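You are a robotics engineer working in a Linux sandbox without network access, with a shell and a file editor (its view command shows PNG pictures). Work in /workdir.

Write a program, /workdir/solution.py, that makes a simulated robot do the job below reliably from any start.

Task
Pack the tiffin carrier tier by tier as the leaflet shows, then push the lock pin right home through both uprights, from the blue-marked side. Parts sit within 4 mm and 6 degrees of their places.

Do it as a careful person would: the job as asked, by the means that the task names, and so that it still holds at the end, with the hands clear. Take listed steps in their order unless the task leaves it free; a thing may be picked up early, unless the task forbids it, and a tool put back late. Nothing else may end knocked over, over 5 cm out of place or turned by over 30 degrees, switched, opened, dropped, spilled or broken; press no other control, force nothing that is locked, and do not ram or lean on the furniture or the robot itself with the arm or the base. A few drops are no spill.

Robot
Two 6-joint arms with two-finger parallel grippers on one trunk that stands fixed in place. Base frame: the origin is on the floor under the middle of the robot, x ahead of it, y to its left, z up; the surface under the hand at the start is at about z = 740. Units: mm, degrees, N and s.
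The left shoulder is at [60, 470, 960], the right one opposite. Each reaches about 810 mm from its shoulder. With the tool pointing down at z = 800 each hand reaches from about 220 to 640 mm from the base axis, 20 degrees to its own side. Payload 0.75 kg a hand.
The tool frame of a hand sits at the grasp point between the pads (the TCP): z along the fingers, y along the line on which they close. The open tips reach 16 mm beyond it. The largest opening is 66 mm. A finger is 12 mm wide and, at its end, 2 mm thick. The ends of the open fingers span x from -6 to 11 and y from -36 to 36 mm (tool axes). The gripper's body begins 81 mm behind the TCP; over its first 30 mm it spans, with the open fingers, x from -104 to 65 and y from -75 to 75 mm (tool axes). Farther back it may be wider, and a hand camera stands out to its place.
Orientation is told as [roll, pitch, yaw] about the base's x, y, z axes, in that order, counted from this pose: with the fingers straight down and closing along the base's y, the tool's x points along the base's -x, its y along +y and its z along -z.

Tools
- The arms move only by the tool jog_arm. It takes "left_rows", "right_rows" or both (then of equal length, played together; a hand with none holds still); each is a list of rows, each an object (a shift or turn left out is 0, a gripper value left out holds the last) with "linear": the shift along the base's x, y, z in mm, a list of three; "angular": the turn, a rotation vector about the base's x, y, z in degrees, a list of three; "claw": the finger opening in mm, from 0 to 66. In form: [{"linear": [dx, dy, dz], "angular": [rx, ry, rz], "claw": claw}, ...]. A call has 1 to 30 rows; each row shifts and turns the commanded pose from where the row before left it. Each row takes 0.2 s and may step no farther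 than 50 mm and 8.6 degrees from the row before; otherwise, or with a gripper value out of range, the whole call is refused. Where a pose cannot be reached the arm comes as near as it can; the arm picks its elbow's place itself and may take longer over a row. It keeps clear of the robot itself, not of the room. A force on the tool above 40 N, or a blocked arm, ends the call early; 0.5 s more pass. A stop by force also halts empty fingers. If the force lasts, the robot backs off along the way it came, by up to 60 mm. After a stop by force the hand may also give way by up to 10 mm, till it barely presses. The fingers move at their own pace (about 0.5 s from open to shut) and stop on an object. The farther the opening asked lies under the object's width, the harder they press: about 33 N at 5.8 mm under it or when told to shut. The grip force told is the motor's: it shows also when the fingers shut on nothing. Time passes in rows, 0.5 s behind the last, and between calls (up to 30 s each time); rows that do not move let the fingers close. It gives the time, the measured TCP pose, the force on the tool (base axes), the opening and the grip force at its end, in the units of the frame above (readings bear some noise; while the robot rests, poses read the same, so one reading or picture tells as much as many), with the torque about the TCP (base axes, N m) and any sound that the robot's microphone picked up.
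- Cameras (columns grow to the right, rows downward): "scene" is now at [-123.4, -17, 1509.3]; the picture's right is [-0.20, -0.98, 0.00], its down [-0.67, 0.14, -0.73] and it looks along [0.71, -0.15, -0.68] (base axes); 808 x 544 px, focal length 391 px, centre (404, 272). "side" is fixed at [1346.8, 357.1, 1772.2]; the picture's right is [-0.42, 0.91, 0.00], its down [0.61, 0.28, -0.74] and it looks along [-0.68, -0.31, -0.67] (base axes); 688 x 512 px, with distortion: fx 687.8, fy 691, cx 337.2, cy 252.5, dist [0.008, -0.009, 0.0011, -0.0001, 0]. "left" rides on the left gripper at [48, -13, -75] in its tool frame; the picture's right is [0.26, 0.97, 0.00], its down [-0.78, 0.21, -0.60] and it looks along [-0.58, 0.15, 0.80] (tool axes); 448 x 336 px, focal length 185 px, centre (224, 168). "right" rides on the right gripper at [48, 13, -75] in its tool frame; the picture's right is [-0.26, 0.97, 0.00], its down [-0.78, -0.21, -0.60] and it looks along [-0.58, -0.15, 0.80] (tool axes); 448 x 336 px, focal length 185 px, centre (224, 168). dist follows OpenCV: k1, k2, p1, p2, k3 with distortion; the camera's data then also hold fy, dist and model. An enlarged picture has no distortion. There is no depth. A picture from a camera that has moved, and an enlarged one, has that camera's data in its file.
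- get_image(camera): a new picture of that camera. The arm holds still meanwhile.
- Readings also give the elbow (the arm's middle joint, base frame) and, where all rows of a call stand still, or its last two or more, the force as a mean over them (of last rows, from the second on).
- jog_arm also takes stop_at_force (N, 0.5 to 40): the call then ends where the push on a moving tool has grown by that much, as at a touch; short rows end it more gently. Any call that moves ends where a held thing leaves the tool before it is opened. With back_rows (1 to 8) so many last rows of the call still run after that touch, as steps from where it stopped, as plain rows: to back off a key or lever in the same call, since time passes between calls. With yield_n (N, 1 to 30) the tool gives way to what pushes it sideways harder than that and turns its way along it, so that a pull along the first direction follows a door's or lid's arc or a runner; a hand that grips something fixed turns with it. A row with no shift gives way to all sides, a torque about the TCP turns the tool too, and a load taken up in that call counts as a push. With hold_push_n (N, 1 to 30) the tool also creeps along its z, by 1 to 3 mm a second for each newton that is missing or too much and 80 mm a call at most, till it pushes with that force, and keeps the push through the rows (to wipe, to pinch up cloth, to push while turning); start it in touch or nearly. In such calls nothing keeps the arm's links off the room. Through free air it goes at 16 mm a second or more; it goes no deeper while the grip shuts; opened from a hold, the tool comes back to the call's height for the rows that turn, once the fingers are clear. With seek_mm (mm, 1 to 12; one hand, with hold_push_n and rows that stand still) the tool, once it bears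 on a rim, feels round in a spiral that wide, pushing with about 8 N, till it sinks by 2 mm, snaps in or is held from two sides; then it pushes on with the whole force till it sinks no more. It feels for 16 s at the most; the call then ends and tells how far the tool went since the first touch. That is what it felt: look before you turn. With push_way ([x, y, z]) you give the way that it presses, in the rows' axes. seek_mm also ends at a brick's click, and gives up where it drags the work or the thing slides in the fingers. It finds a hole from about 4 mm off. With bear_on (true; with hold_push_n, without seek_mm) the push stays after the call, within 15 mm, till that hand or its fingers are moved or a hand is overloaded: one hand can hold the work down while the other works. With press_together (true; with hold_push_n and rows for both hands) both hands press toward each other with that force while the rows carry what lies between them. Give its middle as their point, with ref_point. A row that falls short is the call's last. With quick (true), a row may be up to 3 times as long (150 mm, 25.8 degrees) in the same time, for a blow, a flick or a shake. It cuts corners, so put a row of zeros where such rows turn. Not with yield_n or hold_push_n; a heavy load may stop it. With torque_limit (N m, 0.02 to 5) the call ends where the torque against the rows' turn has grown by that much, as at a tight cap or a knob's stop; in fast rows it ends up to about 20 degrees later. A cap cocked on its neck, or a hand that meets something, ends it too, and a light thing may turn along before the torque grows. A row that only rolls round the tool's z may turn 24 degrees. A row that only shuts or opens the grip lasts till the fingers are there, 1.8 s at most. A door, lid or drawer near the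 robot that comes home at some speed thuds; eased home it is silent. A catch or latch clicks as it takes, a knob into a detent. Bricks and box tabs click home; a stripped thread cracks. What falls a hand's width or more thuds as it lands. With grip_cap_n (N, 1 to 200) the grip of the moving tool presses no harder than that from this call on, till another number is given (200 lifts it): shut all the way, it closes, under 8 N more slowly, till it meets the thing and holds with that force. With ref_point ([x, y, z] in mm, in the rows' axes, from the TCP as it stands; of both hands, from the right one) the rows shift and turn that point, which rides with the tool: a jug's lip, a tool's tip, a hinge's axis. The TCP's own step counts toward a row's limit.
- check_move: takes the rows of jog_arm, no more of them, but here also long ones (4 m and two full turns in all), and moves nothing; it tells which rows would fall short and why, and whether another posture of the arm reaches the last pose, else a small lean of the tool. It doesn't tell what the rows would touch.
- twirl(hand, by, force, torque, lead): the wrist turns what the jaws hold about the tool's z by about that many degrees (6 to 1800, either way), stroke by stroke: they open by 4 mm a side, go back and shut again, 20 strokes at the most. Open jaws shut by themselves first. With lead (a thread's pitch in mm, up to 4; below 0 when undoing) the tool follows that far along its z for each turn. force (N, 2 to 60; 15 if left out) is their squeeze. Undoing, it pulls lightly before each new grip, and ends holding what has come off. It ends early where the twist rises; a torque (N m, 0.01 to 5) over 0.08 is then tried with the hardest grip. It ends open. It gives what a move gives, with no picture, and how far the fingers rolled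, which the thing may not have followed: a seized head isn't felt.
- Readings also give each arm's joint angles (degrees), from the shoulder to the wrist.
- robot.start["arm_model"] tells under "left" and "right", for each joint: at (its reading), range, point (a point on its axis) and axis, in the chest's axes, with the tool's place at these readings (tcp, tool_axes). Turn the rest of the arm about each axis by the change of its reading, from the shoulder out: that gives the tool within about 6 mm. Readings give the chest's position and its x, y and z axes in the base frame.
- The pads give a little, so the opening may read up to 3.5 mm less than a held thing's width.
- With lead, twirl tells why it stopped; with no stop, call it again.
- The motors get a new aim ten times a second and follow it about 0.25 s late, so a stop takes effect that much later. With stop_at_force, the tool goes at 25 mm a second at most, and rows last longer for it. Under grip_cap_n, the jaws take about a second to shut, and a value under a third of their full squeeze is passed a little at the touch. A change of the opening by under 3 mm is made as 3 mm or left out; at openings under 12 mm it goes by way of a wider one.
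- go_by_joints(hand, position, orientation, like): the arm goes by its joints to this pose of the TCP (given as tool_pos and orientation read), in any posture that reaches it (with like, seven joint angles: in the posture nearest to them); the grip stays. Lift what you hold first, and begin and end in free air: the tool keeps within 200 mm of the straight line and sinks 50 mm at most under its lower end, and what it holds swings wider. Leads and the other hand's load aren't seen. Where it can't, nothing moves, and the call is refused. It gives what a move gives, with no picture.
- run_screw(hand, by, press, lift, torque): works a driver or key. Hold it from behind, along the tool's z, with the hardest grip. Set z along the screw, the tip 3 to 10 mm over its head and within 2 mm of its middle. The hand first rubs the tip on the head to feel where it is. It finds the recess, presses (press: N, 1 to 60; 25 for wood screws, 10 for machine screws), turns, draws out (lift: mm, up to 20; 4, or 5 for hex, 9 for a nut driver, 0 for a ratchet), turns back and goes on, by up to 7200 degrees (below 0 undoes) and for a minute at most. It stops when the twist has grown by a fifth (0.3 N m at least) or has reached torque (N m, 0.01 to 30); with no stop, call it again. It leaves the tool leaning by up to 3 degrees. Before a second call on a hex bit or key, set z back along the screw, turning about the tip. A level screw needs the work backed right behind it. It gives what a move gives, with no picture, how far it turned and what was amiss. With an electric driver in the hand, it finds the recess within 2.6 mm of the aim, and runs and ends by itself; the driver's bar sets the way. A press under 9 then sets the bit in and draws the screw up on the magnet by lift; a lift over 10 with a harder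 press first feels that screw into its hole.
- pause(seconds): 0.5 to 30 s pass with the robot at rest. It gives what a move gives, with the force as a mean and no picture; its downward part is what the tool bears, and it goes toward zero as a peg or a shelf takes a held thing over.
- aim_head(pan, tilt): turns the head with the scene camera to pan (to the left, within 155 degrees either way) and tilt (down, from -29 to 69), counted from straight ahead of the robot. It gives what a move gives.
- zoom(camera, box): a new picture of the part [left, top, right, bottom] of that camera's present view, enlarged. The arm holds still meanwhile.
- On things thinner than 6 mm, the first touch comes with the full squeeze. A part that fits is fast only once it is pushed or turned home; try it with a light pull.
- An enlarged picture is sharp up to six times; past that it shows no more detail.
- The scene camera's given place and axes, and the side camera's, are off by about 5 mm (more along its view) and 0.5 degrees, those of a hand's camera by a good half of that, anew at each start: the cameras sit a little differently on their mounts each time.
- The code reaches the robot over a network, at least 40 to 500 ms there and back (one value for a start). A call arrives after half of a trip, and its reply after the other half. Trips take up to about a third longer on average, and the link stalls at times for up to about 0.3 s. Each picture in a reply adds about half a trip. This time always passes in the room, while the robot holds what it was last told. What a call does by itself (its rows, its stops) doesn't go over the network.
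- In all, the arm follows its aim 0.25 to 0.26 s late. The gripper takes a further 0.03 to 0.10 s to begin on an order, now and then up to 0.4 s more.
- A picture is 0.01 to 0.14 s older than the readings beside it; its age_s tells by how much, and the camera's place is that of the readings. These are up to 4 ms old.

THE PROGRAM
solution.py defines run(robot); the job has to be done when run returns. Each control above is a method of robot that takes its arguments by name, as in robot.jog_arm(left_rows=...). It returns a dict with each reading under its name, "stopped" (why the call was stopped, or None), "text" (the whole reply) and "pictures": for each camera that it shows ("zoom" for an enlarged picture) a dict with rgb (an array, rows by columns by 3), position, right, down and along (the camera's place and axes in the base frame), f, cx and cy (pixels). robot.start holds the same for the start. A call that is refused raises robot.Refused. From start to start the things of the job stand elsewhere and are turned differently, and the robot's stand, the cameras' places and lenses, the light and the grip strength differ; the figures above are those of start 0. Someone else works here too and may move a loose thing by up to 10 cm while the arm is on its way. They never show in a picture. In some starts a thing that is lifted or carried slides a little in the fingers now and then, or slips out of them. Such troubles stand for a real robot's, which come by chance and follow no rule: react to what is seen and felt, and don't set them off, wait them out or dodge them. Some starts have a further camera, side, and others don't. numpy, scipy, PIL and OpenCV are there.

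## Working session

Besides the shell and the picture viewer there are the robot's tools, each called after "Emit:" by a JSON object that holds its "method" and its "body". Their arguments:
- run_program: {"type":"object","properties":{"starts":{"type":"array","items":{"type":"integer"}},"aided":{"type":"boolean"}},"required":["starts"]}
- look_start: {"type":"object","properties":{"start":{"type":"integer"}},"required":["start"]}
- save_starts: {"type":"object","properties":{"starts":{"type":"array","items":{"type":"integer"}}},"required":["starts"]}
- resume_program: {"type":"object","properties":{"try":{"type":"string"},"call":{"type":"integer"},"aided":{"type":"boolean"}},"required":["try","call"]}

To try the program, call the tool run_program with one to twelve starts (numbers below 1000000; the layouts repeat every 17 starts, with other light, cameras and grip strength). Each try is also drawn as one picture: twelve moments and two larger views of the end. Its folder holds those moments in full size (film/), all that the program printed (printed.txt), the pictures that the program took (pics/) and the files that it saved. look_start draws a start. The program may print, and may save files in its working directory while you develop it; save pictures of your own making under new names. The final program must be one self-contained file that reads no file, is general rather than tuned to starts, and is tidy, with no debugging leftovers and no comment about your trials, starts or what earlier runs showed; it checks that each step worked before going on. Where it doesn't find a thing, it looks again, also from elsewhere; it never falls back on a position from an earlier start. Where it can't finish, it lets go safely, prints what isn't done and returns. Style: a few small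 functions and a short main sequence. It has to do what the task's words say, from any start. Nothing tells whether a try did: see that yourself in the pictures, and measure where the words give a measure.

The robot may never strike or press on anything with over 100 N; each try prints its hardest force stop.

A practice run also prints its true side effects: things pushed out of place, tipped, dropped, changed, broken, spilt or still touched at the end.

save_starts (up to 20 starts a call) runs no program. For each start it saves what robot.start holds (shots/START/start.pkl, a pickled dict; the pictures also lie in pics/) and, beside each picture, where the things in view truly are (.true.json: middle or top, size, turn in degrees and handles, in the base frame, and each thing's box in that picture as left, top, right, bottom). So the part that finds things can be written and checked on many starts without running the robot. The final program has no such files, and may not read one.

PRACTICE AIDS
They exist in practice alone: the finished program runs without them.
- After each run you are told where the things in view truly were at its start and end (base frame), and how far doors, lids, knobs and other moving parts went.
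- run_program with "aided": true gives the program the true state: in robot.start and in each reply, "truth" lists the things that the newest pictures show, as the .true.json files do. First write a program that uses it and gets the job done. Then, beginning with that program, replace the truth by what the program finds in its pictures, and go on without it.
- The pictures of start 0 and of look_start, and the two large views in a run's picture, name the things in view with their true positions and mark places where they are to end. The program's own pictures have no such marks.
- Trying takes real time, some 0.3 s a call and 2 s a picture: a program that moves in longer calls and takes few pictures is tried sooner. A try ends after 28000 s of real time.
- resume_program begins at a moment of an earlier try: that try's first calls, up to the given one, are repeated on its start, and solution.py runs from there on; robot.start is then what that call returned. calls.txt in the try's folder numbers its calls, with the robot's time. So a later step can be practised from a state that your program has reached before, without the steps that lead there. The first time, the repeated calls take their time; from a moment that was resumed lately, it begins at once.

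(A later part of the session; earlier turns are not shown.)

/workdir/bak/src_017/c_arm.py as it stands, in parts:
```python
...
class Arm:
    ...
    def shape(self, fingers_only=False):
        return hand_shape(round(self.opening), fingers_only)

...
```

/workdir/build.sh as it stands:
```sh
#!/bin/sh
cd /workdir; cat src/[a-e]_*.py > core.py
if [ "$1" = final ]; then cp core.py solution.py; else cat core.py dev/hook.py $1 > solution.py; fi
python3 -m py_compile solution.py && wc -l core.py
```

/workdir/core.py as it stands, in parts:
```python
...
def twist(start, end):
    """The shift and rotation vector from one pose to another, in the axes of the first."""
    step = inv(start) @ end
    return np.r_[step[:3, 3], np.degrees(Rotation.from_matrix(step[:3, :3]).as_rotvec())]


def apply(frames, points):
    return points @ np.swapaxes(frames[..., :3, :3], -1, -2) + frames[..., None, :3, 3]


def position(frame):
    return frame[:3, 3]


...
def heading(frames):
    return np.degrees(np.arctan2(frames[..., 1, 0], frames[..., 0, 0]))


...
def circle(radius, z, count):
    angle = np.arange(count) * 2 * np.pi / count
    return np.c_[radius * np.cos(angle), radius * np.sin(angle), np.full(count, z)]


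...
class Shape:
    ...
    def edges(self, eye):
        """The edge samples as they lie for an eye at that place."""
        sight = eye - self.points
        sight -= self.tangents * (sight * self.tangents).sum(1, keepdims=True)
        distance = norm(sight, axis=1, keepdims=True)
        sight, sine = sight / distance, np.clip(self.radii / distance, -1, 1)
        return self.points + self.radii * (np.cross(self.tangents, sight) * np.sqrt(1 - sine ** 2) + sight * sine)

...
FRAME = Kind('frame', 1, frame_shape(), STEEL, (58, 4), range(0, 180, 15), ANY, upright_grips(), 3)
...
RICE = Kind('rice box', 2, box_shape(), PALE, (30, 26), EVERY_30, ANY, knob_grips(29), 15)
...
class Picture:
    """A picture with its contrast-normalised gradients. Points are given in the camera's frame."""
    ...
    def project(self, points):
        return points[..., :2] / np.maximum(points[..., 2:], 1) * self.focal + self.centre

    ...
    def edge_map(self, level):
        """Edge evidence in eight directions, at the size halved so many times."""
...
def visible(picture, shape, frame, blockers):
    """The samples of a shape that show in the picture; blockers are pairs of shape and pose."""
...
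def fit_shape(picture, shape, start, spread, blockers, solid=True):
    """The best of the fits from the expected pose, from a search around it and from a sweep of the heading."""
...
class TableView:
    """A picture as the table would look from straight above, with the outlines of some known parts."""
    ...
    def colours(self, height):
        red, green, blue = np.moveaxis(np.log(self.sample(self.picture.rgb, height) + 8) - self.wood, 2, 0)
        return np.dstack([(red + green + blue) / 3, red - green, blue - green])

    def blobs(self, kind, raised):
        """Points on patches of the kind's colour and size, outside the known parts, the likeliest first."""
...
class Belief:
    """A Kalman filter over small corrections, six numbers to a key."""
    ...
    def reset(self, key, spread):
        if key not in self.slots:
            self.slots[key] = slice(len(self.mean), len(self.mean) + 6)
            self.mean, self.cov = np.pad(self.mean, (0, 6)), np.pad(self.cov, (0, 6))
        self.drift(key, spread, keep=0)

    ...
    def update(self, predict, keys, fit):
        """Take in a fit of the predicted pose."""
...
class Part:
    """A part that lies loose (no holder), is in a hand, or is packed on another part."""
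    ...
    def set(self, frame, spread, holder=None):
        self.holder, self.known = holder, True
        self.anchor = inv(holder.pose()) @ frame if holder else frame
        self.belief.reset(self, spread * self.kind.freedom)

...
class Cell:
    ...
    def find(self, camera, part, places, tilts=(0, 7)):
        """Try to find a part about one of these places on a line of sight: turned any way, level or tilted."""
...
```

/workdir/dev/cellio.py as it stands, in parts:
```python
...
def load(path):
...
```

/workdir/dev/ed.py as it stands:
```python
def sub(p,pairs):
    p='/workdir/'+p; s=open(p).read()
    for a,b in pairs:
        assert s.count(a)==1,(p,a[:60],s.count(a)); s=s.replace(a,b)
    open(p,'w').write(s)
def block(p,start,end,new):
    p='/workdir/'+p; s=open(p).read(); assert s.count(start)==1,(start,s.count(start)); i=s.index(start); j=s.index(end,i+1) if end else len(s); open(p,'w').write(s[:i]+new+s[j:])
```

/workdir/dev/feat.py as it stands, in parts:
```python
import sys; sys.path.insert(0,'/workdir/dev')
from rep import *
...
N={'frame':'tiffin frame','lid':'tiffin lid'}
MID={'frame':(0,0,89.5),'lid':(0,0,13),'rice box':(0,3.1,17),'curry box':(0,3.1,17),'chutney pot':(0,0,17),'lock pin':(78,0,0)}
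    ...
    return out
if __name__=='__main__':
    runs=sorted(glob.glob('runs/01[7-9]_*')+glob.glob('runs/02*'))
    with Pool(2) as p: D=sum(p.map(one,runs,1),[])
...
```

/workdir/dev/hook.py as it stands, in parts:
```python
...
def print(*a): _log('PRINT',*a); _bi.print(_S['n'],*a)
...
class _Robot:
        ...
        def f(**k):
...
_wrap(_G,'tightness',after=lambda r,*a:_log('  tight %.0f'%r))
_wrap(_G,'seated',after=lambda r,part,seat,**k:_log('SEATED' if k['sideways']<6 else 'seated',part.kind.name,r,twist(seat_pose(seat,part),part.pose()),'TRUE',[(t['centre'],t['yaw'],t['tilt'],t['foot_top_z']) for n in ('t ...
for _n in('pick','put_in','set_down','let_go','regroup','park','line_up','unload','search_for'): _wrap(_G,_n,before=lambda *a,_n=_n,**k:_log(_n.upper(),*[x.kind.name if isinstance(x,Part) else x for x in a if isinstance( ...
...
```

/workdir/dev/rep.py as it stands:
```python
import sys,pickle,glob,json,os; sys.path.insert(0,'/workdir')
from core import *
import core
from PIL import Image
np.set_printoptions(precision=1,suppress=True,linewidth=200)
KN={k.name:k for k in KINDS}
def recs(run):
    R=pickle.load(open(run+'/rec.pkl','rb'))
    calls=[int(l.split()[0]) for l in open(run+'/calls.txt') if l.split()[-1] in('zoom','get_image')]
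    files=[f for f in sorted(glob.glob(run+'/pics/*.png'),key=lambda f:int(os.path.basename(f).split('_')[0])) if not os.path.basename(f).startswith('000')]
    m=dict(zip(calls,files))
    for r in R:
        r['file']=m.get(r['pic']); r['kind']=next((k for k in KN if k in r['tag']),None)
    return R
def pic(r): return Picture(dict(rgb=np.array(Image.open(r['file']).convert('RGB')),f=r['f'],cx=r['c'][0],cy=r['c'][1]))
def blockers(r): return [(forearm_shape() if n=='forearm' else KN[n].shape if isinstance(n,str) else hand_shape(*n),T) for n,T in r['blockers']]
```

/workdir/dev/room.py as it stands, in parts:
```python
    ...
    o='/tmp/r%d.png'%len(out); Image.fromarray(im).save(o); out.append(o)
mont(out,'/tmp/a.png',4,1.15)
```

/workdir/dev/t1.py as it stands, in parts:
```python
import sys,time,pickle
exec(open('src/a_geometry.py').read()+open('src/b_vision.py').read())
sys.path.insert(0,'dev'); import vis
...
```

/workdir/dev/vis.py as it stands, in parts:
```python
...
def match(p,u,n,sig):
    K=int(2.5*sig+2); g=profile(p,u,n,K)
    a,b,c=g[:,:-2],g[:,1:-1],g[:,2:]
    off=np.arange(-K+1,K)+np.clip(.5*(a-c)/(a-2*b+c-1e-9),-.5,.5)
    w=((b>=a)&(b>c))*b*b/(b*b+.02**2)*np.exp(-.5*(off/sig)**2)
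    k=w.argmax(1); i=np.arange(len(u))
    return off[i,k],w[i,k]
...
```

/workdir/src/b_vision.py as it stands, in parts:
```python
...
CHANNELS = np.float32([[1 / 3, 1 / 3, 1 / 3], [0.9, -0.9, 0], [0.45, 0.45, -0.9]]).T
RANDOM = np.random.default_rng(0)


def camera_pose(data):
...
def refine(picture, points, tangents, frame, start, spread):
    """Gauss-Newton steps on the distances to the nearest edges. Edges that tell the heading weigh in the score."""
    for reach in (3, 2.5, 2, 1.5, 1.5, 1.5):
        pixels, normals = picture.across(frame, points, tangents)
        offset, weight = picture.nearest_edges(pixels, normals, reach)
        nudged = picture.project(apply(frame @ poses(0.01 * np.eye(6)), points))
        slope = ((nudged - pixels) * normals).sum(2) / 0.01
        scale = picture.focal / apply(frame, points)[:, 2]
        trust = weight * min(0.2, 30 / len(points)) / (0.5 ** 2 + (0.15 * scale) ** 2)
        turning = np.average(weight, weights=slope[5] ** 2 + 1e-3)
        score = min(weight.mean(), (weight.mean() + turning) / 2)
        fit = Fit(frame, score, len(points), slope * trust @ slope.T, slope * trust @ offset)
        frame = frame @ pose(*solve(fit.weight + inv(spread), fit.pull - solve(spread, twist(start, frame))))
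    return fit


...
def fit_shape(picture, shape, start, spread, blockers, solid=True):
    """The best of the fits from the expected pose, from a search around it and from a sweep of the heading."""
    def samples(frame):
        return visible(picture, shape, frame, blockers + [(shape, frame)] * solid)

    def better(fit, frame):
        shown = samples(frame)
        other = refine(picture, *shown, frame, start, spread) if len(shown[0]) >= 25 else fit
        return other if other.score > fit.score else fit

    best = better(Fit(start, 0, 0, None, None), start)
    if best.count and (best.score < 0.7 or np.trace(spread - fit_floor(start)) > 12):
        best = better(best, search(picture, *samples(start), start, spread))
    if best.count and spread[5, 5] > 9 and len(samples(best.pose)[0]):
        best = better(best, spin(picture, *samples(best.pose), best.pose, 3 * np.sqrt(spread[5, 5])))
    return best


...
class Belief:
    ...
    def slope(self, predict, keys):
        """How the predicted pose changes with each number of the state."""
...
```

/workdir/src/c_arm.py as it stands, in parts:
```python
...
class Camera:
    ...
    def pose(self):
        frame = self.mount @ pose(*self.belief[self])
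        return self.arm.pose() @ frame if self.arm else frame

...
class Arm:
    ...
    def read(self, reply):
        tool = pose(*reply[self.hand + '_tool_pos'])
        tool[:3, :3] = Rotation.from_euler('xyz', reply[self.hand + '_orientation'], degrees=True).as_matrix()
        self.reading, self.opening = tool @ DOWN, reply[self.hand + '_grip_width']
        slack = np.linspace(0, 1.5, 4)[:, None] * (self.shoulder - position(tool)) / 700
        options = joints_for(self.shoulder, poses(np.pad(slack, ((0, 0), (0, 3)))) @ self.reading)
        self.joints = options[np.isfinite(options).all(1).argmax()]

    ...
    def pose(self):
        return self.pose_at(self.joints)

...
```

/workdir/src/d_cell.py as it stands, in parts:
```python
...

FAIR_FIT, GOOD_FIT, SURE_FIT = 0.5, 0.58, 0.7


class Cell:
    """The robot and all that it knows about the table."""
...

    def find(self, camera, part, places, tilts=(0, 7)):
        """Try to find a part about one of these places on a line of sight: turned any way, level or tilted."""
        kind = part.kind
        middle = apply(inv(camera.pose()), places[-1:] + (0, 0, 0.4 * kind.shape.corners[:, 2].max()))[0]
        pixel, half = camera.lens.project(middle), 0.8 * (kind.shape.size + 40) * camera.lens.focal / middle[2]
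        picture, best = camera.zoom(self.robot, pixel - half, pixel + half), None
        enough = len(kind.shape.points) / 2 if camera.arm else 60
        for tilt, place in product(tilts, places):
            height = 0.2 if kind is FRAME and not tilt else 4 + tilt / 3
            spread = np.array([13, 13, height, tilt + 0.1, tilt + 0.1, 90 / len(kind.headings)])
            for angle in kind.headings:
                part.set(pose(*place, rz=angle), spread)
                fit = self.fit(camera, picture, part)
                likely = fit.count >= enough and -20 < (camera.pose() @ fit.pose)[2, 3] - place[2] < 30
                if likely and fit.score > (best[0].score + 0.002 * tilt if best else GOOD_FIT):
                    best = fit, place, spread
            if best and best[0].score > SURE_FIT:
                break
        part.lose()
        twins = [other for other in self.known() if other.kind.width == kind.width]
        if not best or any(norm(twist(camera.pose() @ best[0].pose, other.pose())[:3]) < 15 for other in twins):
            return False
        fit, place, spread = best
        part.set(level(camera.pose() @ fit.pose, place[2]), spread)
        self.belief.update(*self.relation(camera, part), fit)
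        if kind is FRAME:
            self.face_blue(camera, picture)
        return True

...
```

```bash
cd /workdir && cat > /tmp/g.py <<'EOF'
import pickle,collections,numpy as np, scipy.linalg as sl
D=pickle.load(open('/tmp/feat.pkl','rb'))
def feats(d):
    w,n,s=d['w'],d['n'],d['s']
    A=n.T*w@n; B=n.T@n
    dirmin=sl.eigh(A,B+1e-6*np.eye(2),eigvals_only=True)[0]
    dof=min(np.average(w,weights=s[k]**2+1e-3) for k in range(6))
    turn=np.average(w,weights=s[5]**2+1e-3)
    keep=[0,1,2,3,4,5]
    B6=s@s.T; A6=s*w@s.T; reg=np.diag(np.diag(B6))*.02+1e-3*np.eye(6)
    ge=sl.eigh(A6+w.mean()*reg,B6+reg,eigvals_only=True)[0]
    a=np.arctan2(n[:,1],n[:,0]); bins=[np.cos(a-t)**8 for t in np.arange(8)*np.pi/8]
    bm=min((b@w+.5*w.mean())/(b.sum()+.5) for b in bins)
    bmean=np.mean([(b@w+.5*w.mean())/(b.sum()+.5) for b in bins])
    m=w.mean()
    return dict(old=min(m,(m+turn)/2),dirmin=min(m,(m+min(dirmin,turn))/2),dof=(m+dof)/2,ge=(m+ge)/2,bm=(m+min(bm,turn))/2,bmean=min(bmean,(bmean+turn)/2))
for d in D: d['f']=feats(d)
for d in D:
    if d['bad'] and d['f']['old']>.56: print(d['run'][5:],d['pic'],d['tag'][:24],d['ok'],np.round(d['err']),len(d['w']),' '.join('%.2f'%v for v in d['f'].values()))
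for kind in sorted({d['kind'] for d in D}):
    G=[d for d in D if d['kind']==kind and not d['bad'] and d['ok']]
    wt=np.array([1 if d['tag'].startswith('find') or d['score']<=.68 else 10 for d in G])
    def pc(k,q):
        v=np.array([d['f'][k] for d in G]); o=np.argsort(v); return v[o][np.searchsorted(np.cumsum(wt[o]),q*wt.sum())]
    print('%12s'%kind,len(G),'  '.join('%s %.2f %.2f %.2f'%(k,pc(k,.005),pc(k,.03),pc(k,.5)) for k in G[0]['f']))
EOF
python3 /tmp/g.py
```

```text
017_start6 22 find lock pin [ 321.7 -2 True [31.  0.  0.] 148 0.67 0.65 0.65 0.64 0.63 0.65
017_start7 244 right/rice box True [ 5.  1. 21.] 84 0.60 0.57 0.55 0.51 0.54 0.59
017_start7 245 scene/rice box True [10.  6. 18.] 34 0.64 0.60 0.60 0.50 0.58 0.68
017_start7 248 right/rice box True [13.  6. 16.] 60 0.70 0.63 0.59 0.57 0.62 0.66
017_start7 251 right/rice box True [14.  7. 18.] 58 0.64 0.60 0.60 0.58 0.57 0.62
017_start7 254 right/green tier True [15.  5. 14.] 73 0.58 0.58 0.58 0.58 0.58 0.57
017_start7 254 right/rice box True [15. 10. 24.] 55 0.59 0.56 0.57 0.54 0.53 0.58
017_start7 261 right/green tier True [ 9.  3. 14.] 71 0.66 0.66 0.60 0.54 0.66 0.67
017_start7 261 right/rice box True [16. 11. 31.] 57 0.61 0.61 0.59 0.57 0.59 0.60
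017_start7 263 right/rice box True [19. 17. 35.] 62 0.69 0.67 0.57 0.52 0.63 0.68
017_start7 305 right/rice box True [ 9.  2. 23.] 62 0.56 0.48 0.45 0.44 0.43 0.49
017_start9 21 find lock pin [ 310.5 -3 True [50.  0.  0.] 138 0.66 0.44 0.44 0.43 0.42 0.49
017_start9 550 scene/lock pin True [35.  0.  0.] 139 0.58 0.37 0.37 0.37 0.37 0.43
017_start9 586 scene/lock pin True [34.  0.  0.] 138 0.61 0.38 0.39 0.39 0.38 0.44
017_start9 621 scene/lock pin True [34.  0.  0.] 138 0.59 0.35 0.35 0.35 0.35 0.41
017_start9 659 scene/lock pin True [35.  0.  0.] 139 0.59 0.37 0.37 0.37 0.37 0.42
018_start2 18 find scene rice box [ 63 True [22.  1.  3.] 152 0.65 0.61 0.61 0.57 0.61 0.63
019_start10 315 find scene rice box [422 True [ 20. 180. 113.] 165 0.60 0.50 0.47 0.44 0.47 0.54
019_start10 318 left/rice box True [ 13. 179. 111.] 136 0.57 0.48 0.41 0.32 0.46 0.52
019_start10 320 left/rice box True [ 12. 180. 112.] 99 0.60 0.52 0.36 0.32 0.51 0.56
019_start10 340 find scene rice box [430 True [ 15. 173. 106.] 165 0.61 0.57 0.50 0.46 0.56 0.58
019_start10 343 left/rice box True [ 10. 177. 107.] 132 0.59 0.53 0.43 0.33 0.52 0.56
019_start10 346 left/rice box True [ 11. 178. 107.] 115 0.58 0.51 0.39 0.31 0.50 0.54
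019_start10 366 find scene rice box [430 True [ 24. 179. 112.] 165 0.60 0.50 0.45 0.44 0.47 0.54
019_start10 372 left/rice box True [ 13. 179. 112.] 101 0.57 0.48 0.35 0.31 0.46 0.52
019_start10 392 find scene rice box [445 True [ 21. 173. 110.] 164 0.62 0.55 0.51 0.47 0.52 0.57
019_start10 395 left/rice box False [ 13. 179. 101.] 144 0.58 0.49 0.46 0.34 0.46 0.53
019_start10 409 find scene rice box [445 True [ 20. 173. 110.] 164 0.62 0.55 0.51 0.47 0.52 0.57
019_start10 412 left/rice box False [ 13. 179.  99.] 148 0.57 0.49 0.48 0.35 0.48 0.54
019_start10 426 find scene rice box [445 True [ 20. 173. 110.] 164 0.62 0.54 0.50 0.47 0.52 0.57
019_start10 429 left/rice box False [ 13. 179. 101.] 148 0.57 0.47 0.45 0.34 0.44 0.53
019_start10 443 find scene rice box [445 True [ 21. 173. 110.] 164 0.62 0.54 0.50 0.47 0.51 0.57
019_start10 446 left/rice box False [ 13. 179. 101.] 147 0.58 0.48 0.46 0.34 0.45 0.53
019_start10 460 find scene rice box [445 True [ 24. 173. 105.] 167 0.65 0.60 0.54 0.49 0.59 0.61
019_start10 463 left/rice box True [ 13. 177.  98.] 146 0.58 0.49 0.48 0.35 0.47 0.54
019_start10 485 find scene rice box [452 True [ 25. 172. 109.] 163 0.63 0.57 0.51 0.48 0.55 0.59
019_start10 488 left/rice box False [ 13. 178. 101.] 139 0.57 0.48 0.45 0.33 0.45 0.53
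019_start3 486 left/frame True [11. 17.  0.] 43 0.66 0.65 0.61 0.59 0.66 0.66
019_start4 120 right/frame True [338.  37.   4.] 222 0.69 0.53 0.43 0.43 0.49 0.58
019_start4 126 right/curry box True [27.  1.  2.] 152 0.74 0.73 0.70 0.66 0.71 0.76
019_start4 128 right/curry box True [28.  0.  1.] 141 0.76 0.76 0.74 0.70 0.76 0.77
019_start4 132 right/curry box True [29.  0.  2.] 114 0.90 0.90 0.90 0.87 0.90 0.90
019_start4 135 right/curry box True [34.  0.  1.] 114 0.91 0.89 0.90 0.89 0.88 0.90
019_start4 138 right/curry box True [26.  0.  0.] 114 0.91 0.89 0.90 0.89 0.88 0.89
019_start4 141 right/curry box True [23.  1.  0.] 114 0.90 0.89 0.90 0.89 0.88 0.89
019_start4 213 find right frame [ 515.5 True [449.  17.   4.] 193 0.59 0.40 0.40 0.37 0.39 0.45
019_start4 293 find right frame [ 507.6 False [455.   0.   0.] 37 0.68 0.41 0.43 0.41 0.46 0.52
019_start5 425 find scene rice box [637 True [22.  0.  3.] 148 0.66 0.65 0.62 0.61 0.65 0.68
019_start5 449 find scene rice box [643 True [22.  0.  3.] 148 0.68 0.67 0.65 0.64 0.66 0.70
019_start6 605 find scene lock pin [ 70 True [777.   0.   0.] 141 0.58 0.34 0.34 0.34 0.34 0.41
019_start6 614 find scene lock pin [ 70 True [860.   0.   0.] 121 0.64 0.63 0.62 0.49 0.62 0.72
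019_start6 619 scene/lock pin True [866.   0.   0.] 120 0.56 0.54 0.54 0.42 0.54 0.65
019_start9 21 find scene lock pin [ 31 True [52.  0.  0.] 136 0.67 0.43 0.43 0.43 0.41 0.48
019_start9 41 scene/lock pin True [39.  0.  0.] 138 0.60 0.39 0.39 0.39 0.39 0.44
019_start9 86 scene/lock pin True [44.  0.  0.] 138 0.62 0.40 0.40 0.39 0.38 0.45
021_start12 15 find scene rice box [ 62 True [34.  0.  6.] 165 0.61 0.56 0.56 0.53 0.53 0.58
021_start12 58 scene/rice box True [41.  0.  8.] 157 0.61 0.56 0.57 0.51 0.50 0.59
021_start12 100 scene/rice box True [42.  0.  8.] 157 0.59 0.55 0.55 0.50 0.50 0.58
021_start12 248 right/green tier True [28. 11.  0.] 47 0.89 0.85 0.82 0.74 0.81 0.86
022_start35 21 find scene rice box [223 True [597. 174.   3.] 163 0.59 0.54 0.53 0.47 0.52 0.56
022_start35 64 scene/rice box True [597. 174.   3.] 164 0.60 0.54 0.54 0.48 0.53 0.56
022_start35 144 find scene rice box [225 True [596. 175.   7.] 161 0.61 0.57 0.56 0.52 0.53 0.58
022_start35 150 left/rice box True [580. 160.   1.] 136 0.59 0.52 0.53 0.50 0.49 0.54
022_start35 169 find scene rice box [225 True [596. 174.   5.] 164 0.59 0.53 0.51 0.44 0.51 0.55
022_start35 175 left/rice box False [597. 167.  14.] 154 0.58 0.52 0.52 0.47 0.51 0.54
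022_start35 192 find scene rice box [225 True [596. 174.   3.] 163 0.60 0.54 0.54 0.48 0.53 0.56
022_start35 215 find scene rice box [225 True [596. 174.   3.] 164 0.60 0.54 0.53 0.45 0.52 0.56
022_start35 238 find scene rice box [225 True [596. 174.   4.] 163 0.61 0.55 0.54 0.49 0.53 0.57
022_start35 261 find scene rice box [224 True [596. 174.   3.] 163 0.60 0.54 0.54 0.49 0.53 0.56
022_start35 283 find scene rice box [607 False [744.   5.  32.] 153 0.57 0.30 0.30 0.30 0.31 0.40
022_start35 284 find scene rice box [225 True [596. 174.   3.] 163 0.60 0.54 0.54 0.49 0.53 0.56
022_start35 307 find scene rice box [224 True [596. 174.   3.] 164 0.60 0.54 0.54 0.48 0.53 0.56
022_start35 330 find scene rice box [224 True [596. 174.   3.] 164 0.60 0.55 0.54 0.49 0.54 0.57
022_start37 205 right/rice box True [82.  2. 26.] 143 0.60 0.47 0.46 0.44 0.44 0.49
022_start41 17 find scene curry box [ 4 True [35.  3.  4.] 156 0.71 0.66 0.67 0.64 0.63 0.68
022_start41 40 find right frame [ 398.3 False [696.  28.  51.] 157 0.61 0.59 0.50 0.43 0.57 0.61
022_start41 44 find right frame [ 444.1 False [474.  76.  48.] 99 0.66 0.65 0.65 0.56 0.65 0.64
022_start43 18 find scene rice box [ 57 True [ 80. 105.  34.] 155 0.63 0.39 0.39 0.39 0.41 0.50
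022_start43 23 find scene lock pin [ 32 True [44.  0.  0.] 138 0.62 0.41 0.41 0.41 0.39 0.46
022_start43 67 find scene lock pin [ 28 True [52.  0.  0.] 139 0.67 0.49 0.49 0.49 0.49 0.53
 chutney pot 482 old 0.54 0.69 0.82  dirmin 0.54 0.66 0.79  dof 0.53 0.66 0.79  ge 0.48 0.62 0.77  bm 0.53 0.64 0.78  bmean 0.54 0.69 0.81
   curry box 201 old 0.65 0.66 0.83  dirmin 0.62 0.63 0.82  dof 0.61 0.63 0.80  ge 0.56 0.58 0.77  bm 0.57 0.63 0.81  bmean 0.64 0.65 0.83
       frame 614 old 0.57 0.66 0.80  dirmin 0.54 0.65 0.79  dof 0.49 0.61 0.77  ge 0.40 0.57 0.74  bm 0.51 0.63 0.77  bmean 0.58 0.66 0.81
  green tier 249 old 0.50 0.61 0.84  dirmin 0.48 0.60 0.83  dof 0.50 0.60 0.83  ge 0.40 0.53 0.80  bm 0.47 0.58 0.81  bmean 0.50 0.62 0.84
         lid 105 old 0.43 0.44 0.81  dirmin 0.42 0.43 0.81  dof 0.37 0.39 0.80  ge 0.26 0.27 0.77  bm 0.40 0.42 0.80  bmean 0.44 0.44 0.81
    lock pin 139 old 0.62 0.65 0.84  dirmin 0.62 0.65 0.83  dof 0.62 0.65 0.81  ge 0.61 0.64 0.78  bm 0.62 0.64 0.81  bmean 0.65 0.67 0.84
    red tier 253 old 0.47 0.54 0.82  dirmin 0.43 0.52 0.81  dof 0.45 0.52 0.81  ge 0.35 0.41 0.77  bm 0.40 0.48 0.79  bmean 0.46 0.53 0.82
    rice box 258 old 0.59 0.63 0.82  dirmin 0.55 0.60 0.80  dof 0.55 0.59 0.77  ge 0.48 0.54 0.74  bm 0.52 0.58 0.78  bmean 0.57 0.62 0.81
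 yellow tier 335 old 0.73 0.75 0.84  dirmin 0.70 0.74 0.83  dof 0.70 0.73 0.83  ge 0.64 0.68 0.80  bm 0.67 0.71 0.82  bmean 0.71 0.74 0.84
```

```bash
cd /workdir && cat > dev/findb.py <<'EOF'
import sys,re,time; sys.path.insert(0,'/workdir/dev')
from rep import *
from feat import N,MID
from multiprocessing import Pool
def cases():
    out=[];seen=set()
    for run in sorted(glob.glob('runs/01[7-9]_*')+glob.glob('runs/02*')):
        try: R=recs(run)
        except Exception: continue
        for r in R:
            m=re.match(r'find (?:scene )?([a-z ]+) \[(.*?)\]',r['tag'])
            if not m or m[1] not in KN or not r['file']: continue
            p=np.array([float(x) for x in m[2].split()]); 
            if len(p)<3: continue
            key=(run,m[1],tuple((p[:2]/25).round()))
            if key in seen: continue
            seen.add(key); r['place']=p; r['run']=run
            ts=r['truth'].get(N.get(m[1],m[1])) or []
            def knob(t): return np.array(t['centre'][:2])-(78*np.array([np.cos(np.radians(t['yaw'])),np.sin(np.radians(t['yaw']))]) if m[1]=='lock pin' else 0)
            t=min(ts,key=lambda t:norm(knob(t)-p[:2]),default=None)
            r['t']=t if t is not None and norm(knob(t)-p[:2])<45 else None
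            if r['t'] and m[1]!='lock pin' and (t['tilt']>40 or t['foot_top_z'][0]>765): continue
            del r['truth']; out.append(r)
    return out
def one(r):
    c=object.__new__(Cell); c.belief=Belief(); c.robot=None; P=pic(r)
    cam=object.__new__(Camera); cam.name='scene'; cam.belief=c.belief; cam.arm=None; cam.mount=r['cam']; cam.lens=P; cam.zoom=lambda *a:P
    c.belief.reset(cam,(4,4,7,.4,.4,.4)); c.stock=[Part(KN[r['kind']],c.belief)]; c.frame=c.stock[0]; c.arms=[]; B=blockers(r); c.blockers=lambda *a:B; c.doubted=[]
    S=[]; f0=c.fit
    def fit(*a): S.append(f0(*a)); return S[-1]
    c.fit=fit
    part=c.stock[0]; t0=time.process_time(); ok=c.find(cam,part,r['place'][None]); dt=time.process_time()-t0
    sc=max(f.score for f in S)
    if not ok: return ('miss' if r['t'] else 'none'),sc,dt,None
    if not r['t']: return 'phantom',sc,dt,None
    T=part.pose(); k=r['kind']; t=r['t']; e=norm((T@np.r_[MID.get(k,(0,0,24)),1])[:3]-t['centre']); m=180 if 'tier' in k else 360
    h=abs((heading(T)-t['yaw']+m/2)%m-m/2)*(k not in('lid','chutney pot')); l=abs(np.degrees(np.arccos(np.clip(T[2,2],-1,1)))-t['tilt'])*(k!='lock pin')
    return ('good' if e<24 and h<8 and l<8 else 'wrong'),sc,dt,np.round([e,h,l])
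if __name__=='__main__':
    if not os.path.exists('/tmp/cases.pkl'): pickle.dump(cases(),open('/tmp/cases.pkl','wb'))
    C=pickle.load(open('/tmp/cases.pkl','rb')); mode=sys.argv[1] if sys.argv[1:] else 'hard'
    def hard(r): return (r['t'] and r['kind']!='lock pin' and r['t']['tilt']>2) or (r['t'] and r['score']<.7) or (not r['t'] and r['score']>.5)
    if mode=='hard': C=[r for r in C if hard(r)]
    if mode=='rest': C=[r for r in C if not hard(r)]
    with Pool(2) as p: O=p.map(one,C,1)
    import collections
    print(len(C),collections.Counter(o[0] for o in O),'cpu %.1f'%np.mean([o[2] for o in O]),'good scores',np.percentile([o[1] for o in O if o[0]=='good'],(0,5,25,50)).round(2).tolist())
    for r,o in zip(C,O):
        if o[0] not in('good','none') or o[0]=='none' and o[1]>.53: print(r['run'][5:],r['pic'],r['kind'],r['place'],'tilt',r['t'] and r['t']['tilt'],o[0],'%.2f'%o[1],o[3])
EOF
time python3 dev/findb.py hard; python3 -c "
import pickle;C=pickle.load(open('/tmp/cases.pkl','rb'));print(len(C),sum(bool(r['t']) for r in C))"
```

```text
79 Counter({'good': 60, 'none': 7, 'wrong': 6, 'phantom': 4, 'miss': 2}) cpu 3.0 good scores [0.62, 0.65, 0.68, 0.71]
019_start3 421 yellow tier [325.  256.8 745. ] tilt None phantom 0.83 None
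019_start4 17 rice box [ 511.9 -347.   745. ] tilt 7 wrong 0.80 [27.  5.  7.]
019_start6 605 lock pin [ 702.4 -115.8  758. ] tilt None none 0.60 None
019_start6 610 lock pin [602.4 348.  758. ] tilt None none 0.54 None
019_start9 10 yellow tier [359.4 382.7 745. ] tilt None phantom 0.80 None
019_start9 21 lock pin [ 310.2 -388.4  758. ] tilt 90 wrong 0.66 [44.  2.  0.]
021_start10 366 yellow tier [334.6 379.4 745. ] tilt None phantom 0.86 None
021_start4 15 rice box [ 512.4 -347.1  745. ] tilt 7 wrong 0.79 [27.  4.  7.]
022_start35 18 rice box [ 658.8 -167.6  745. ] tilt 14 miss 0.46 None
022_start35 20 rice box [802.7 -75.4 745. ] tilt None none 0.69 None
022_start35 21 rice box [223.8 292.6 745. ] tilt None phantom 0.59 None
022_start35 25 chutney pot [ 664.4 -289.   745. ] tilt 21 miss 0.43 None
022_start36 10 yellow tier [395.6 425.6 745. ] tilt 6 wrong 0.71 [48.  0.  6.]
022_start41 17 curry box [ 492.6 -490.4  745. ] tilt 6 wrong 0.75 [39.  2.  6.]
022_start43 23 lock pin [ 324.5 -382.8  758. ] tilt 90 wrong 0.62 [33.  2.  0.]
442 383
real	2m9.291s
user	4m3.960s
sys	0m3.641s
```

```bash
cd /workdir && cp -r src bak/src_022 && python3 - <<'EOF'
import sys; sys.path.insert(0,'dev')
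from ed import *
sub('src/b_vision.py',[('''    """Gauss-Newton steps on the distances to the nearest edges. Edges that tell the heading weigh in the score."""''',
'''    """Gauss-Newton steps on the distances to the nearest edges. The worst confirmed shift or turn weighs in the score."""'''),
("""        turning = np.average(weight, weights=slope[5] ** 2 + 1e-3)
        score = min(weight.mean(), (weight.mean() + turning) / 2)
""","""        score = (weight.mean() + min(np.average(weight, weights=row ** 2 + 1e-3) for row in slope)) / 2
"""),
("best.score < 0.7 or","best.score < SURE_FIT or"),
("RANDOM = np.random.default_rng(0)\n","RANDOM = np.random.default_rng(0)\nFAIR_FIT, GOOD_FIT, SURE_FIT = 0.46, 0.56, 0.68\n"),
])
sub('src/d_cell.py',[("FAIR_FIT, GOOD_FIT, SURE_FIT = 0.5, 0.58, 0.7\n\n\n",""),("tilts=(0, 7)):","tilts=(0, 7, 16)):")])
EOF
./build.sh; time python3 dev/findb.py hard
```

```text
1550 core.py
79 Counter({'good': 61, 'none': 8, 'wrong': 5, 'phantom': 3, 'miss': 2}) cpu 3.6 good scores [0.58, 0.6, 0.64, 0.68]
019_start3 421 yellow tier [325.  256.8 745. ] tilt None phantom 0.83 None
019_start4 17 rice box [ 511.9 -347.   745. ] tilt 7 wrong 0.77 [27.  5.  7.]
019_start5 18 rice box [616.1 107.7 745. ] tilt 0 wrong 0.59 [29.  0.  0.]
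019_start9 10 yellow tier [359.4 382.7 745. ] tilt None phantom 0.80 None
021_start10 366 yellow tier [334.6 379.4 745. ] tilt None phantom 0.85 None
021_start4 15 rice box [ 512.4 -347.1  745. ] tilt 7 wrong 0.77 [27.  4.  7.]
022_start35 18 rice box [ 658.8 -167.6  745. ] tilt 14 miss 0.50 None
022_start37 15 rice box [ 648.  -406.1  745. ] tilt 6 wrong 0.57 [32.  4.  6.]
022_start41 17 curry box [ 492.6 -490.4  745. ] tilt 6 wrong 0.71 [39.  2.  6.]
022_start43 67 lock pin [ 284.7 -379.4  760.8] tilt 90 miss 0.55 None
real	2m30.269s
user	4m49.764s
sys	0m3.417s
```

```bash
cd /workdir && cat > /tmp/h.py <<'EOF'
import sys; sys.path.insert(0,'/workdir/dev')
from findb import *
C=pickle.load(open('/tmp/cases.pkl','rb'))
r=next(r for r in C if r['run'].endswith('022_start35') and r['pic']==18)
P=pic(r); sh=RICE.shape; print(r['t'])
out=[]
for tl in (0,7,14,20):
  for k in range(6):
    st=inv(r['cam'])@pose(660,-167,750,rz=72)@pose(rx=tl)
    f=fit_shape(P,sh,st,np.diag([10,10,8,7,7,7])**2.,[]); out.append(f); T=r['cam']@f.pose
    print(tl,'%.2f'%f.score,position(T),twist(pose(*position(T),rz=72),T)[3:])
f=max(out,key=lambda f:f.score)
im=np.ascontiguousarray(P.rgb.astype(np.uint8)); pts,_=visible(P,sh,f.pose,[(sh,f.pose)])
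for u in P.project(apply(f.pose,pts)): cv2.circle(im,tuple(int(v) for v in u),1,(255,0,255),-1)
e=[cv2.resize(np.clip(P.edge_map(l).max(2)*600,0,255).astype(np.uint8),im.shape[1::-1],interpolation=0) for l in (2,3,4)]
cv2.imwrite('/tmp/a.png',np.vstack([np.hstack([im[...,::-1],np.dstack([e[0]]*3)]),np.hstack([np.dstack([e[1]]*3),np.dstack([e[2]]*3)])]))
EOF
python3 /tmp/h.py
```

```text
{'name': 'rice box', 'centre': [667.0, -165.0, 766.0], 'size': [110.0, 52.0, 34.0], 'yaw': 72.0, 'tilt': 14, 'foot_top_z': [739.0, 793.0]}
0 0.47 [ 651.5 -166.3  752.2] [ 7.3  1.6 -1.1]
0 0.47 [ 651.5 -166.3  752.2] [ 7.3  1.6 -1.1]
0 0.47 [ 651.5 -166.3  752.2] [ 7.3  1.6 -1.1]
0 0.47 [ 651.5 -166.3  752.2] [ 7.3  1.6 -1.1]
0 0.47 [ 651.5 -166.3  752.2] [ 7.3  1.6 -1.1]
0 0.47 [ 651.5 -166.3  752.2] [ 7.3  1.6 -1.1]
7 0.76 [ 651.1 -167.3  750.7] [13.5  4.5 -0.6]
7 0.76 [ 651.1 -167.3  750.7] [13.5  4.5 -0.6]
7 0.76 [ 651.1 -167.3  750.7] [13.5  4.5 -0.6]
7 0.76 [ 651.1 -167.3  750.7] [13.5  4.5 -0.6]
7 0.76 [ 651.1 -167.3  750.7] [13.5  4.5 -0.6]
7 0.76 [ 651.1 -167.3  750.7] [13.5  4.5 -0.6]
14 0.35 [ 642.4 -163.2  748.3] [-8.   1.5 -7.6]
14 0.38 [ 651.3 -169.7  747.9] [-12.2  -0.4   4.9]
14 0.38 [ 651.2 -169.7  748. ] [-12.2  -0.4   5. ]
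14 0.34 [ 638.1 -162.1  752. ] [-5.   2.1 -8.6]
14 0.38 [ 651.2 -169.7  747.9] [-12.2  -0.4   4.9]
14 0.34 [ 639.9 -164.   752. ] [-10.1   2.   -5.1]
20 0.77 [ 651.  -167.2  750.9] [13.5  4.5 -0.6]
20 0.77 [ 651.  -167.2  750.9] [13.5  4.5 -0.6]
20 0.77 [ 651.  -167.2  750.9] [13.5  4.5 -0.6]
20 0.77 [ 651.  -167.2  750.9] [13.5  4.5 -0.6]
20 0.77 [ 651.  -167.2  750.9] [13.5  4.5 -0.6]
20 0.77 [ 651.  -167.2  750.9] [13.5  4.5 -0.6]
```

View /tmp/a.png

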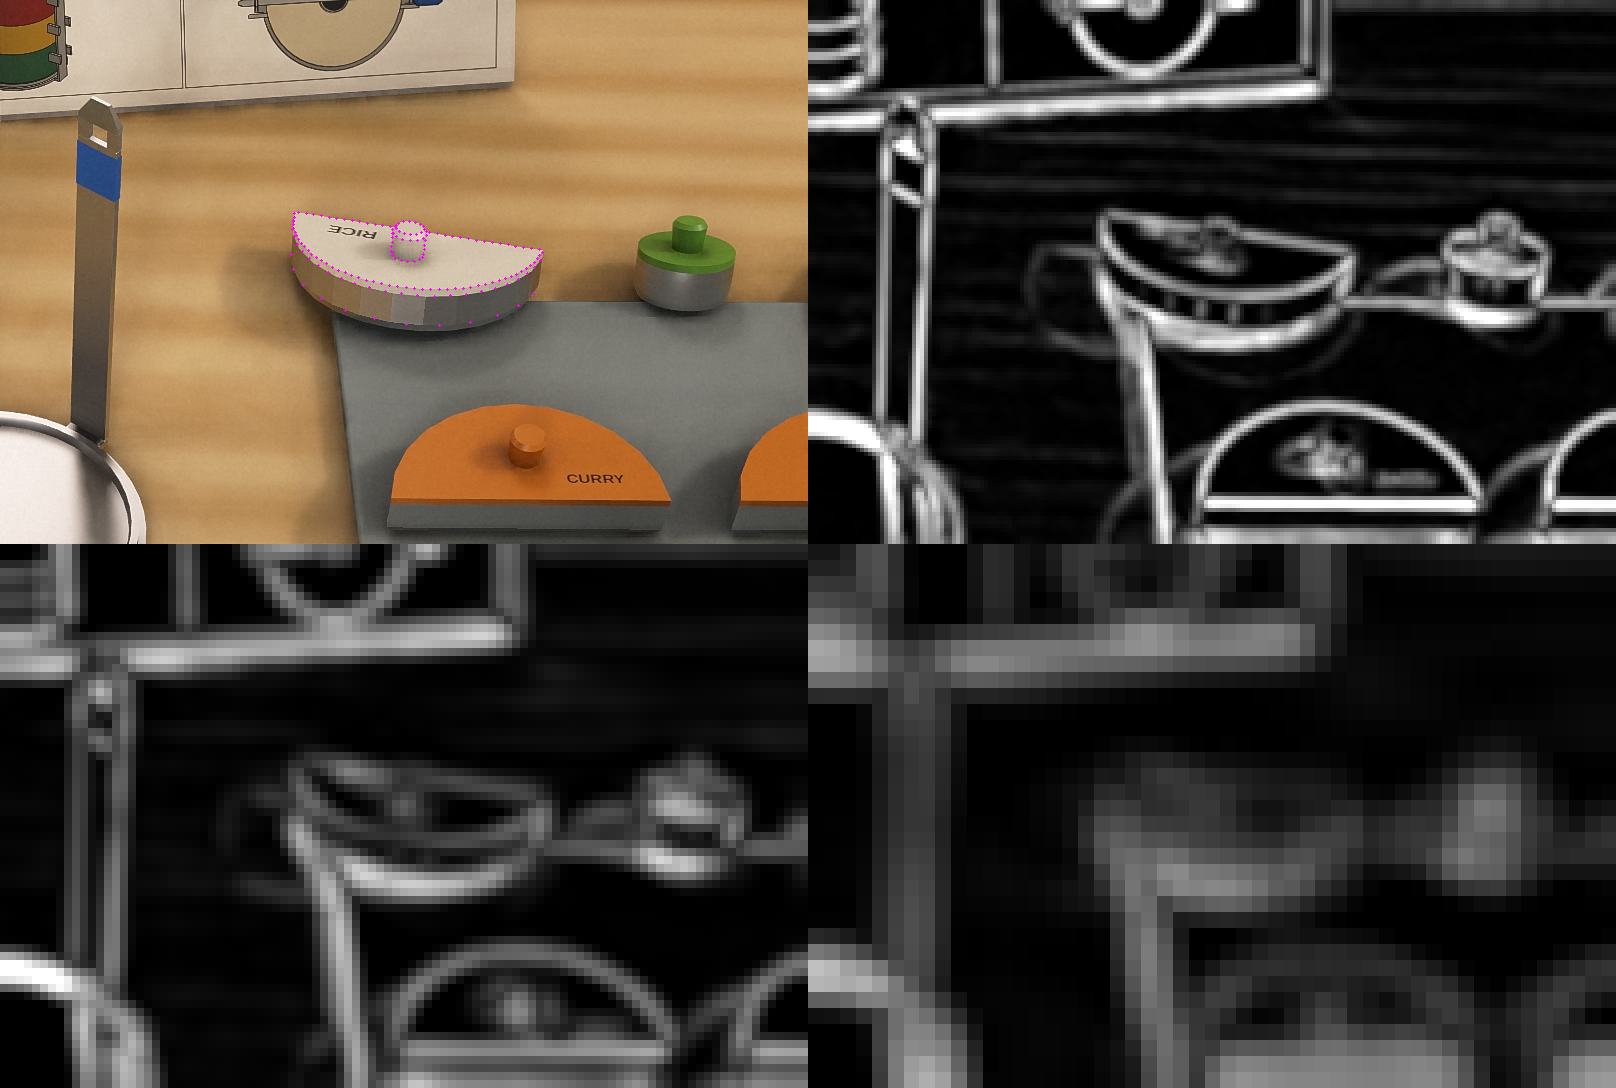

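```bash
cd /workdir && cat > dev/blobb.py <<'EOF'
import sys,re; sys.path.insert(0,'/workdir/dev')
from rep import *
from feat import N
def overviews():
    out=[]
    for run in sorted(glob.glob('runs/01[3-9]_*')+glob.glob('runs/02*')):
        try: R=recs(run)
        except Exception: continue
        fs=[f for f in sorted(glob.glob(run+'/pics/*_scene.png')) if not f.split('/')[-1].startswith('000')]
        R=[r for r in R if r['tag'].startswith('find')]
        if len(fs)<2 or not R or not open(run+'/calls.txt').read().count('aim_head'): continue
        f=fs[1]; d=json.load(open(f[:-3]+'json')) ; truth={}
        for r in R[:14][::-1]: truth.update(r['truth'])
        if 'tiffin frame' not in truth: continue
        out.append((run,Picture(dict(rgb=np.array(Image.open(f).convert('RGB')),f=d['f'],cx=d['cx'],cy=d['cy'])),R[0]['cam'],truth))
    return out
if __name__=='__main__':
    for run,P,cam,truth in overviews():
        V=TableView(P,cam,[]); t=truth['tiffin frame'][0]; c=np.array(t['centre'][:2])
        col=np.median(V.colours(4)[norm(V.GRID-c,axis=2)<45],axis=0)
        b=[norm(s[:2]-c) for s in V.blobs(FRAME,0)]
        print(run[5:],(col*100).round(),'rank',next((i for i,x in enumerate(b) if x<35),None),'of',len(b),'%.0f'%min(b))
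EOF
python3 dev/blobb.py | awk '{printf "%s%s", $0, (NR%2?"   |  ":"\n")}'
```

```text
014_start0 [ 46. -18.  38.] rank 0 of 14 11   |  014_start9 [ 25. -12.  31.] rank 0 of 13 16
015_start0 [ 46. -18.  38.] rank 0 of 12 11   |  015_start9 [ 23. -12.  31.] rank 0 of 14 13
016_start0 [ 46. -18.  38.] rank 0 of 13 11   |  016_start1 [ 38. -14.  31.] rank 0 of 15 9
017_start2 [ 20. -17.  38.] rank 0 of 14 4   |  017_start3 [ 20. -15.  37.] rank 1 of 18 5
017_start4 [  7. -14.  35.] rank 0 of 12 14   |  017_start5 [ 43. -19.  39.] rank 1 of 15 16
017_start6 [ 39. -20.  40.] rank 1 of 11 18   |  017_start7 [ 44. -15.  30.] rank 0 of 13 6
017_start8 [ 51. -18.  36.] rank 2 of 16 6   |  017_start9 [ 23. -12.  31.] rank 0 of 14 13
018_start2 [ 21. -17.  38.] rank 0 of 14 3   |  018_start7 [ 44. -15.  30.] rank 0 of 13 6
019_start10 [ 47. -17.  35.] rank 1 of 15 16   |  019_start11 [ 15. -10.  30.] rank 0 of 11 9
019_start3 [ 20. -15.  37.] rank 1 of 19 5   |  019_start4 [  7. -14.  35.] rank 0 of 13 14
019_start5 [ 42. -19.  39.] rank 1 of 14 16   |  019_start6 [ 39. -20.  40.] rank 1 of 11 18
019_start8 [ 51. -18.  36.] rank 2 of 16 6   |  019_start9 [ 23. -12.  31.] rank 0 of 14 13
021_start10 [ 47. -17.  35.] rank 1 of 15 16   |  021_start12 [ 29. -17.  35.] rank 0 of 15 11
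021_start13 [ 50. -22.  41.] rank 3 of 10 10   |  021_start14 [ 42. -15.  32.] rank 0 of 13 5
021_start15 [ 44. -21.  38.] rank 1 of 15 12   |  021_start4 [  7. -14.  35.] rank 0 of 12 12
021_start5 [ 42. -19.  39.] rank 1 of 14 16   |  021_start6 [ 39. -20.  40.] rank 1 of 12 18
022_start34 [ 41. -17.  36.] rank 0 of 15 9   |  022_start35 [ 47. -19.  42.] rank 2 of 13 21
022_start36 [ 24. -15.  33.] rank 0 of 15 12   |  022_start37 [  7. -15.  31.] rank 0 of 18 8
022_start41 [ 55. -29.  41.] rank 10 of 12 8   |  022_start42 [ 43. -17.  39.] rank 2 of 15 3
022_start43 [ 32. -14.  37.] rank 2 of 13 17   |  022_start45 [ 40. -18.  36.] rank 0 of 14 7
022_start50 [ 40. -16.  35.] rank 0 of 12 2   |  
```

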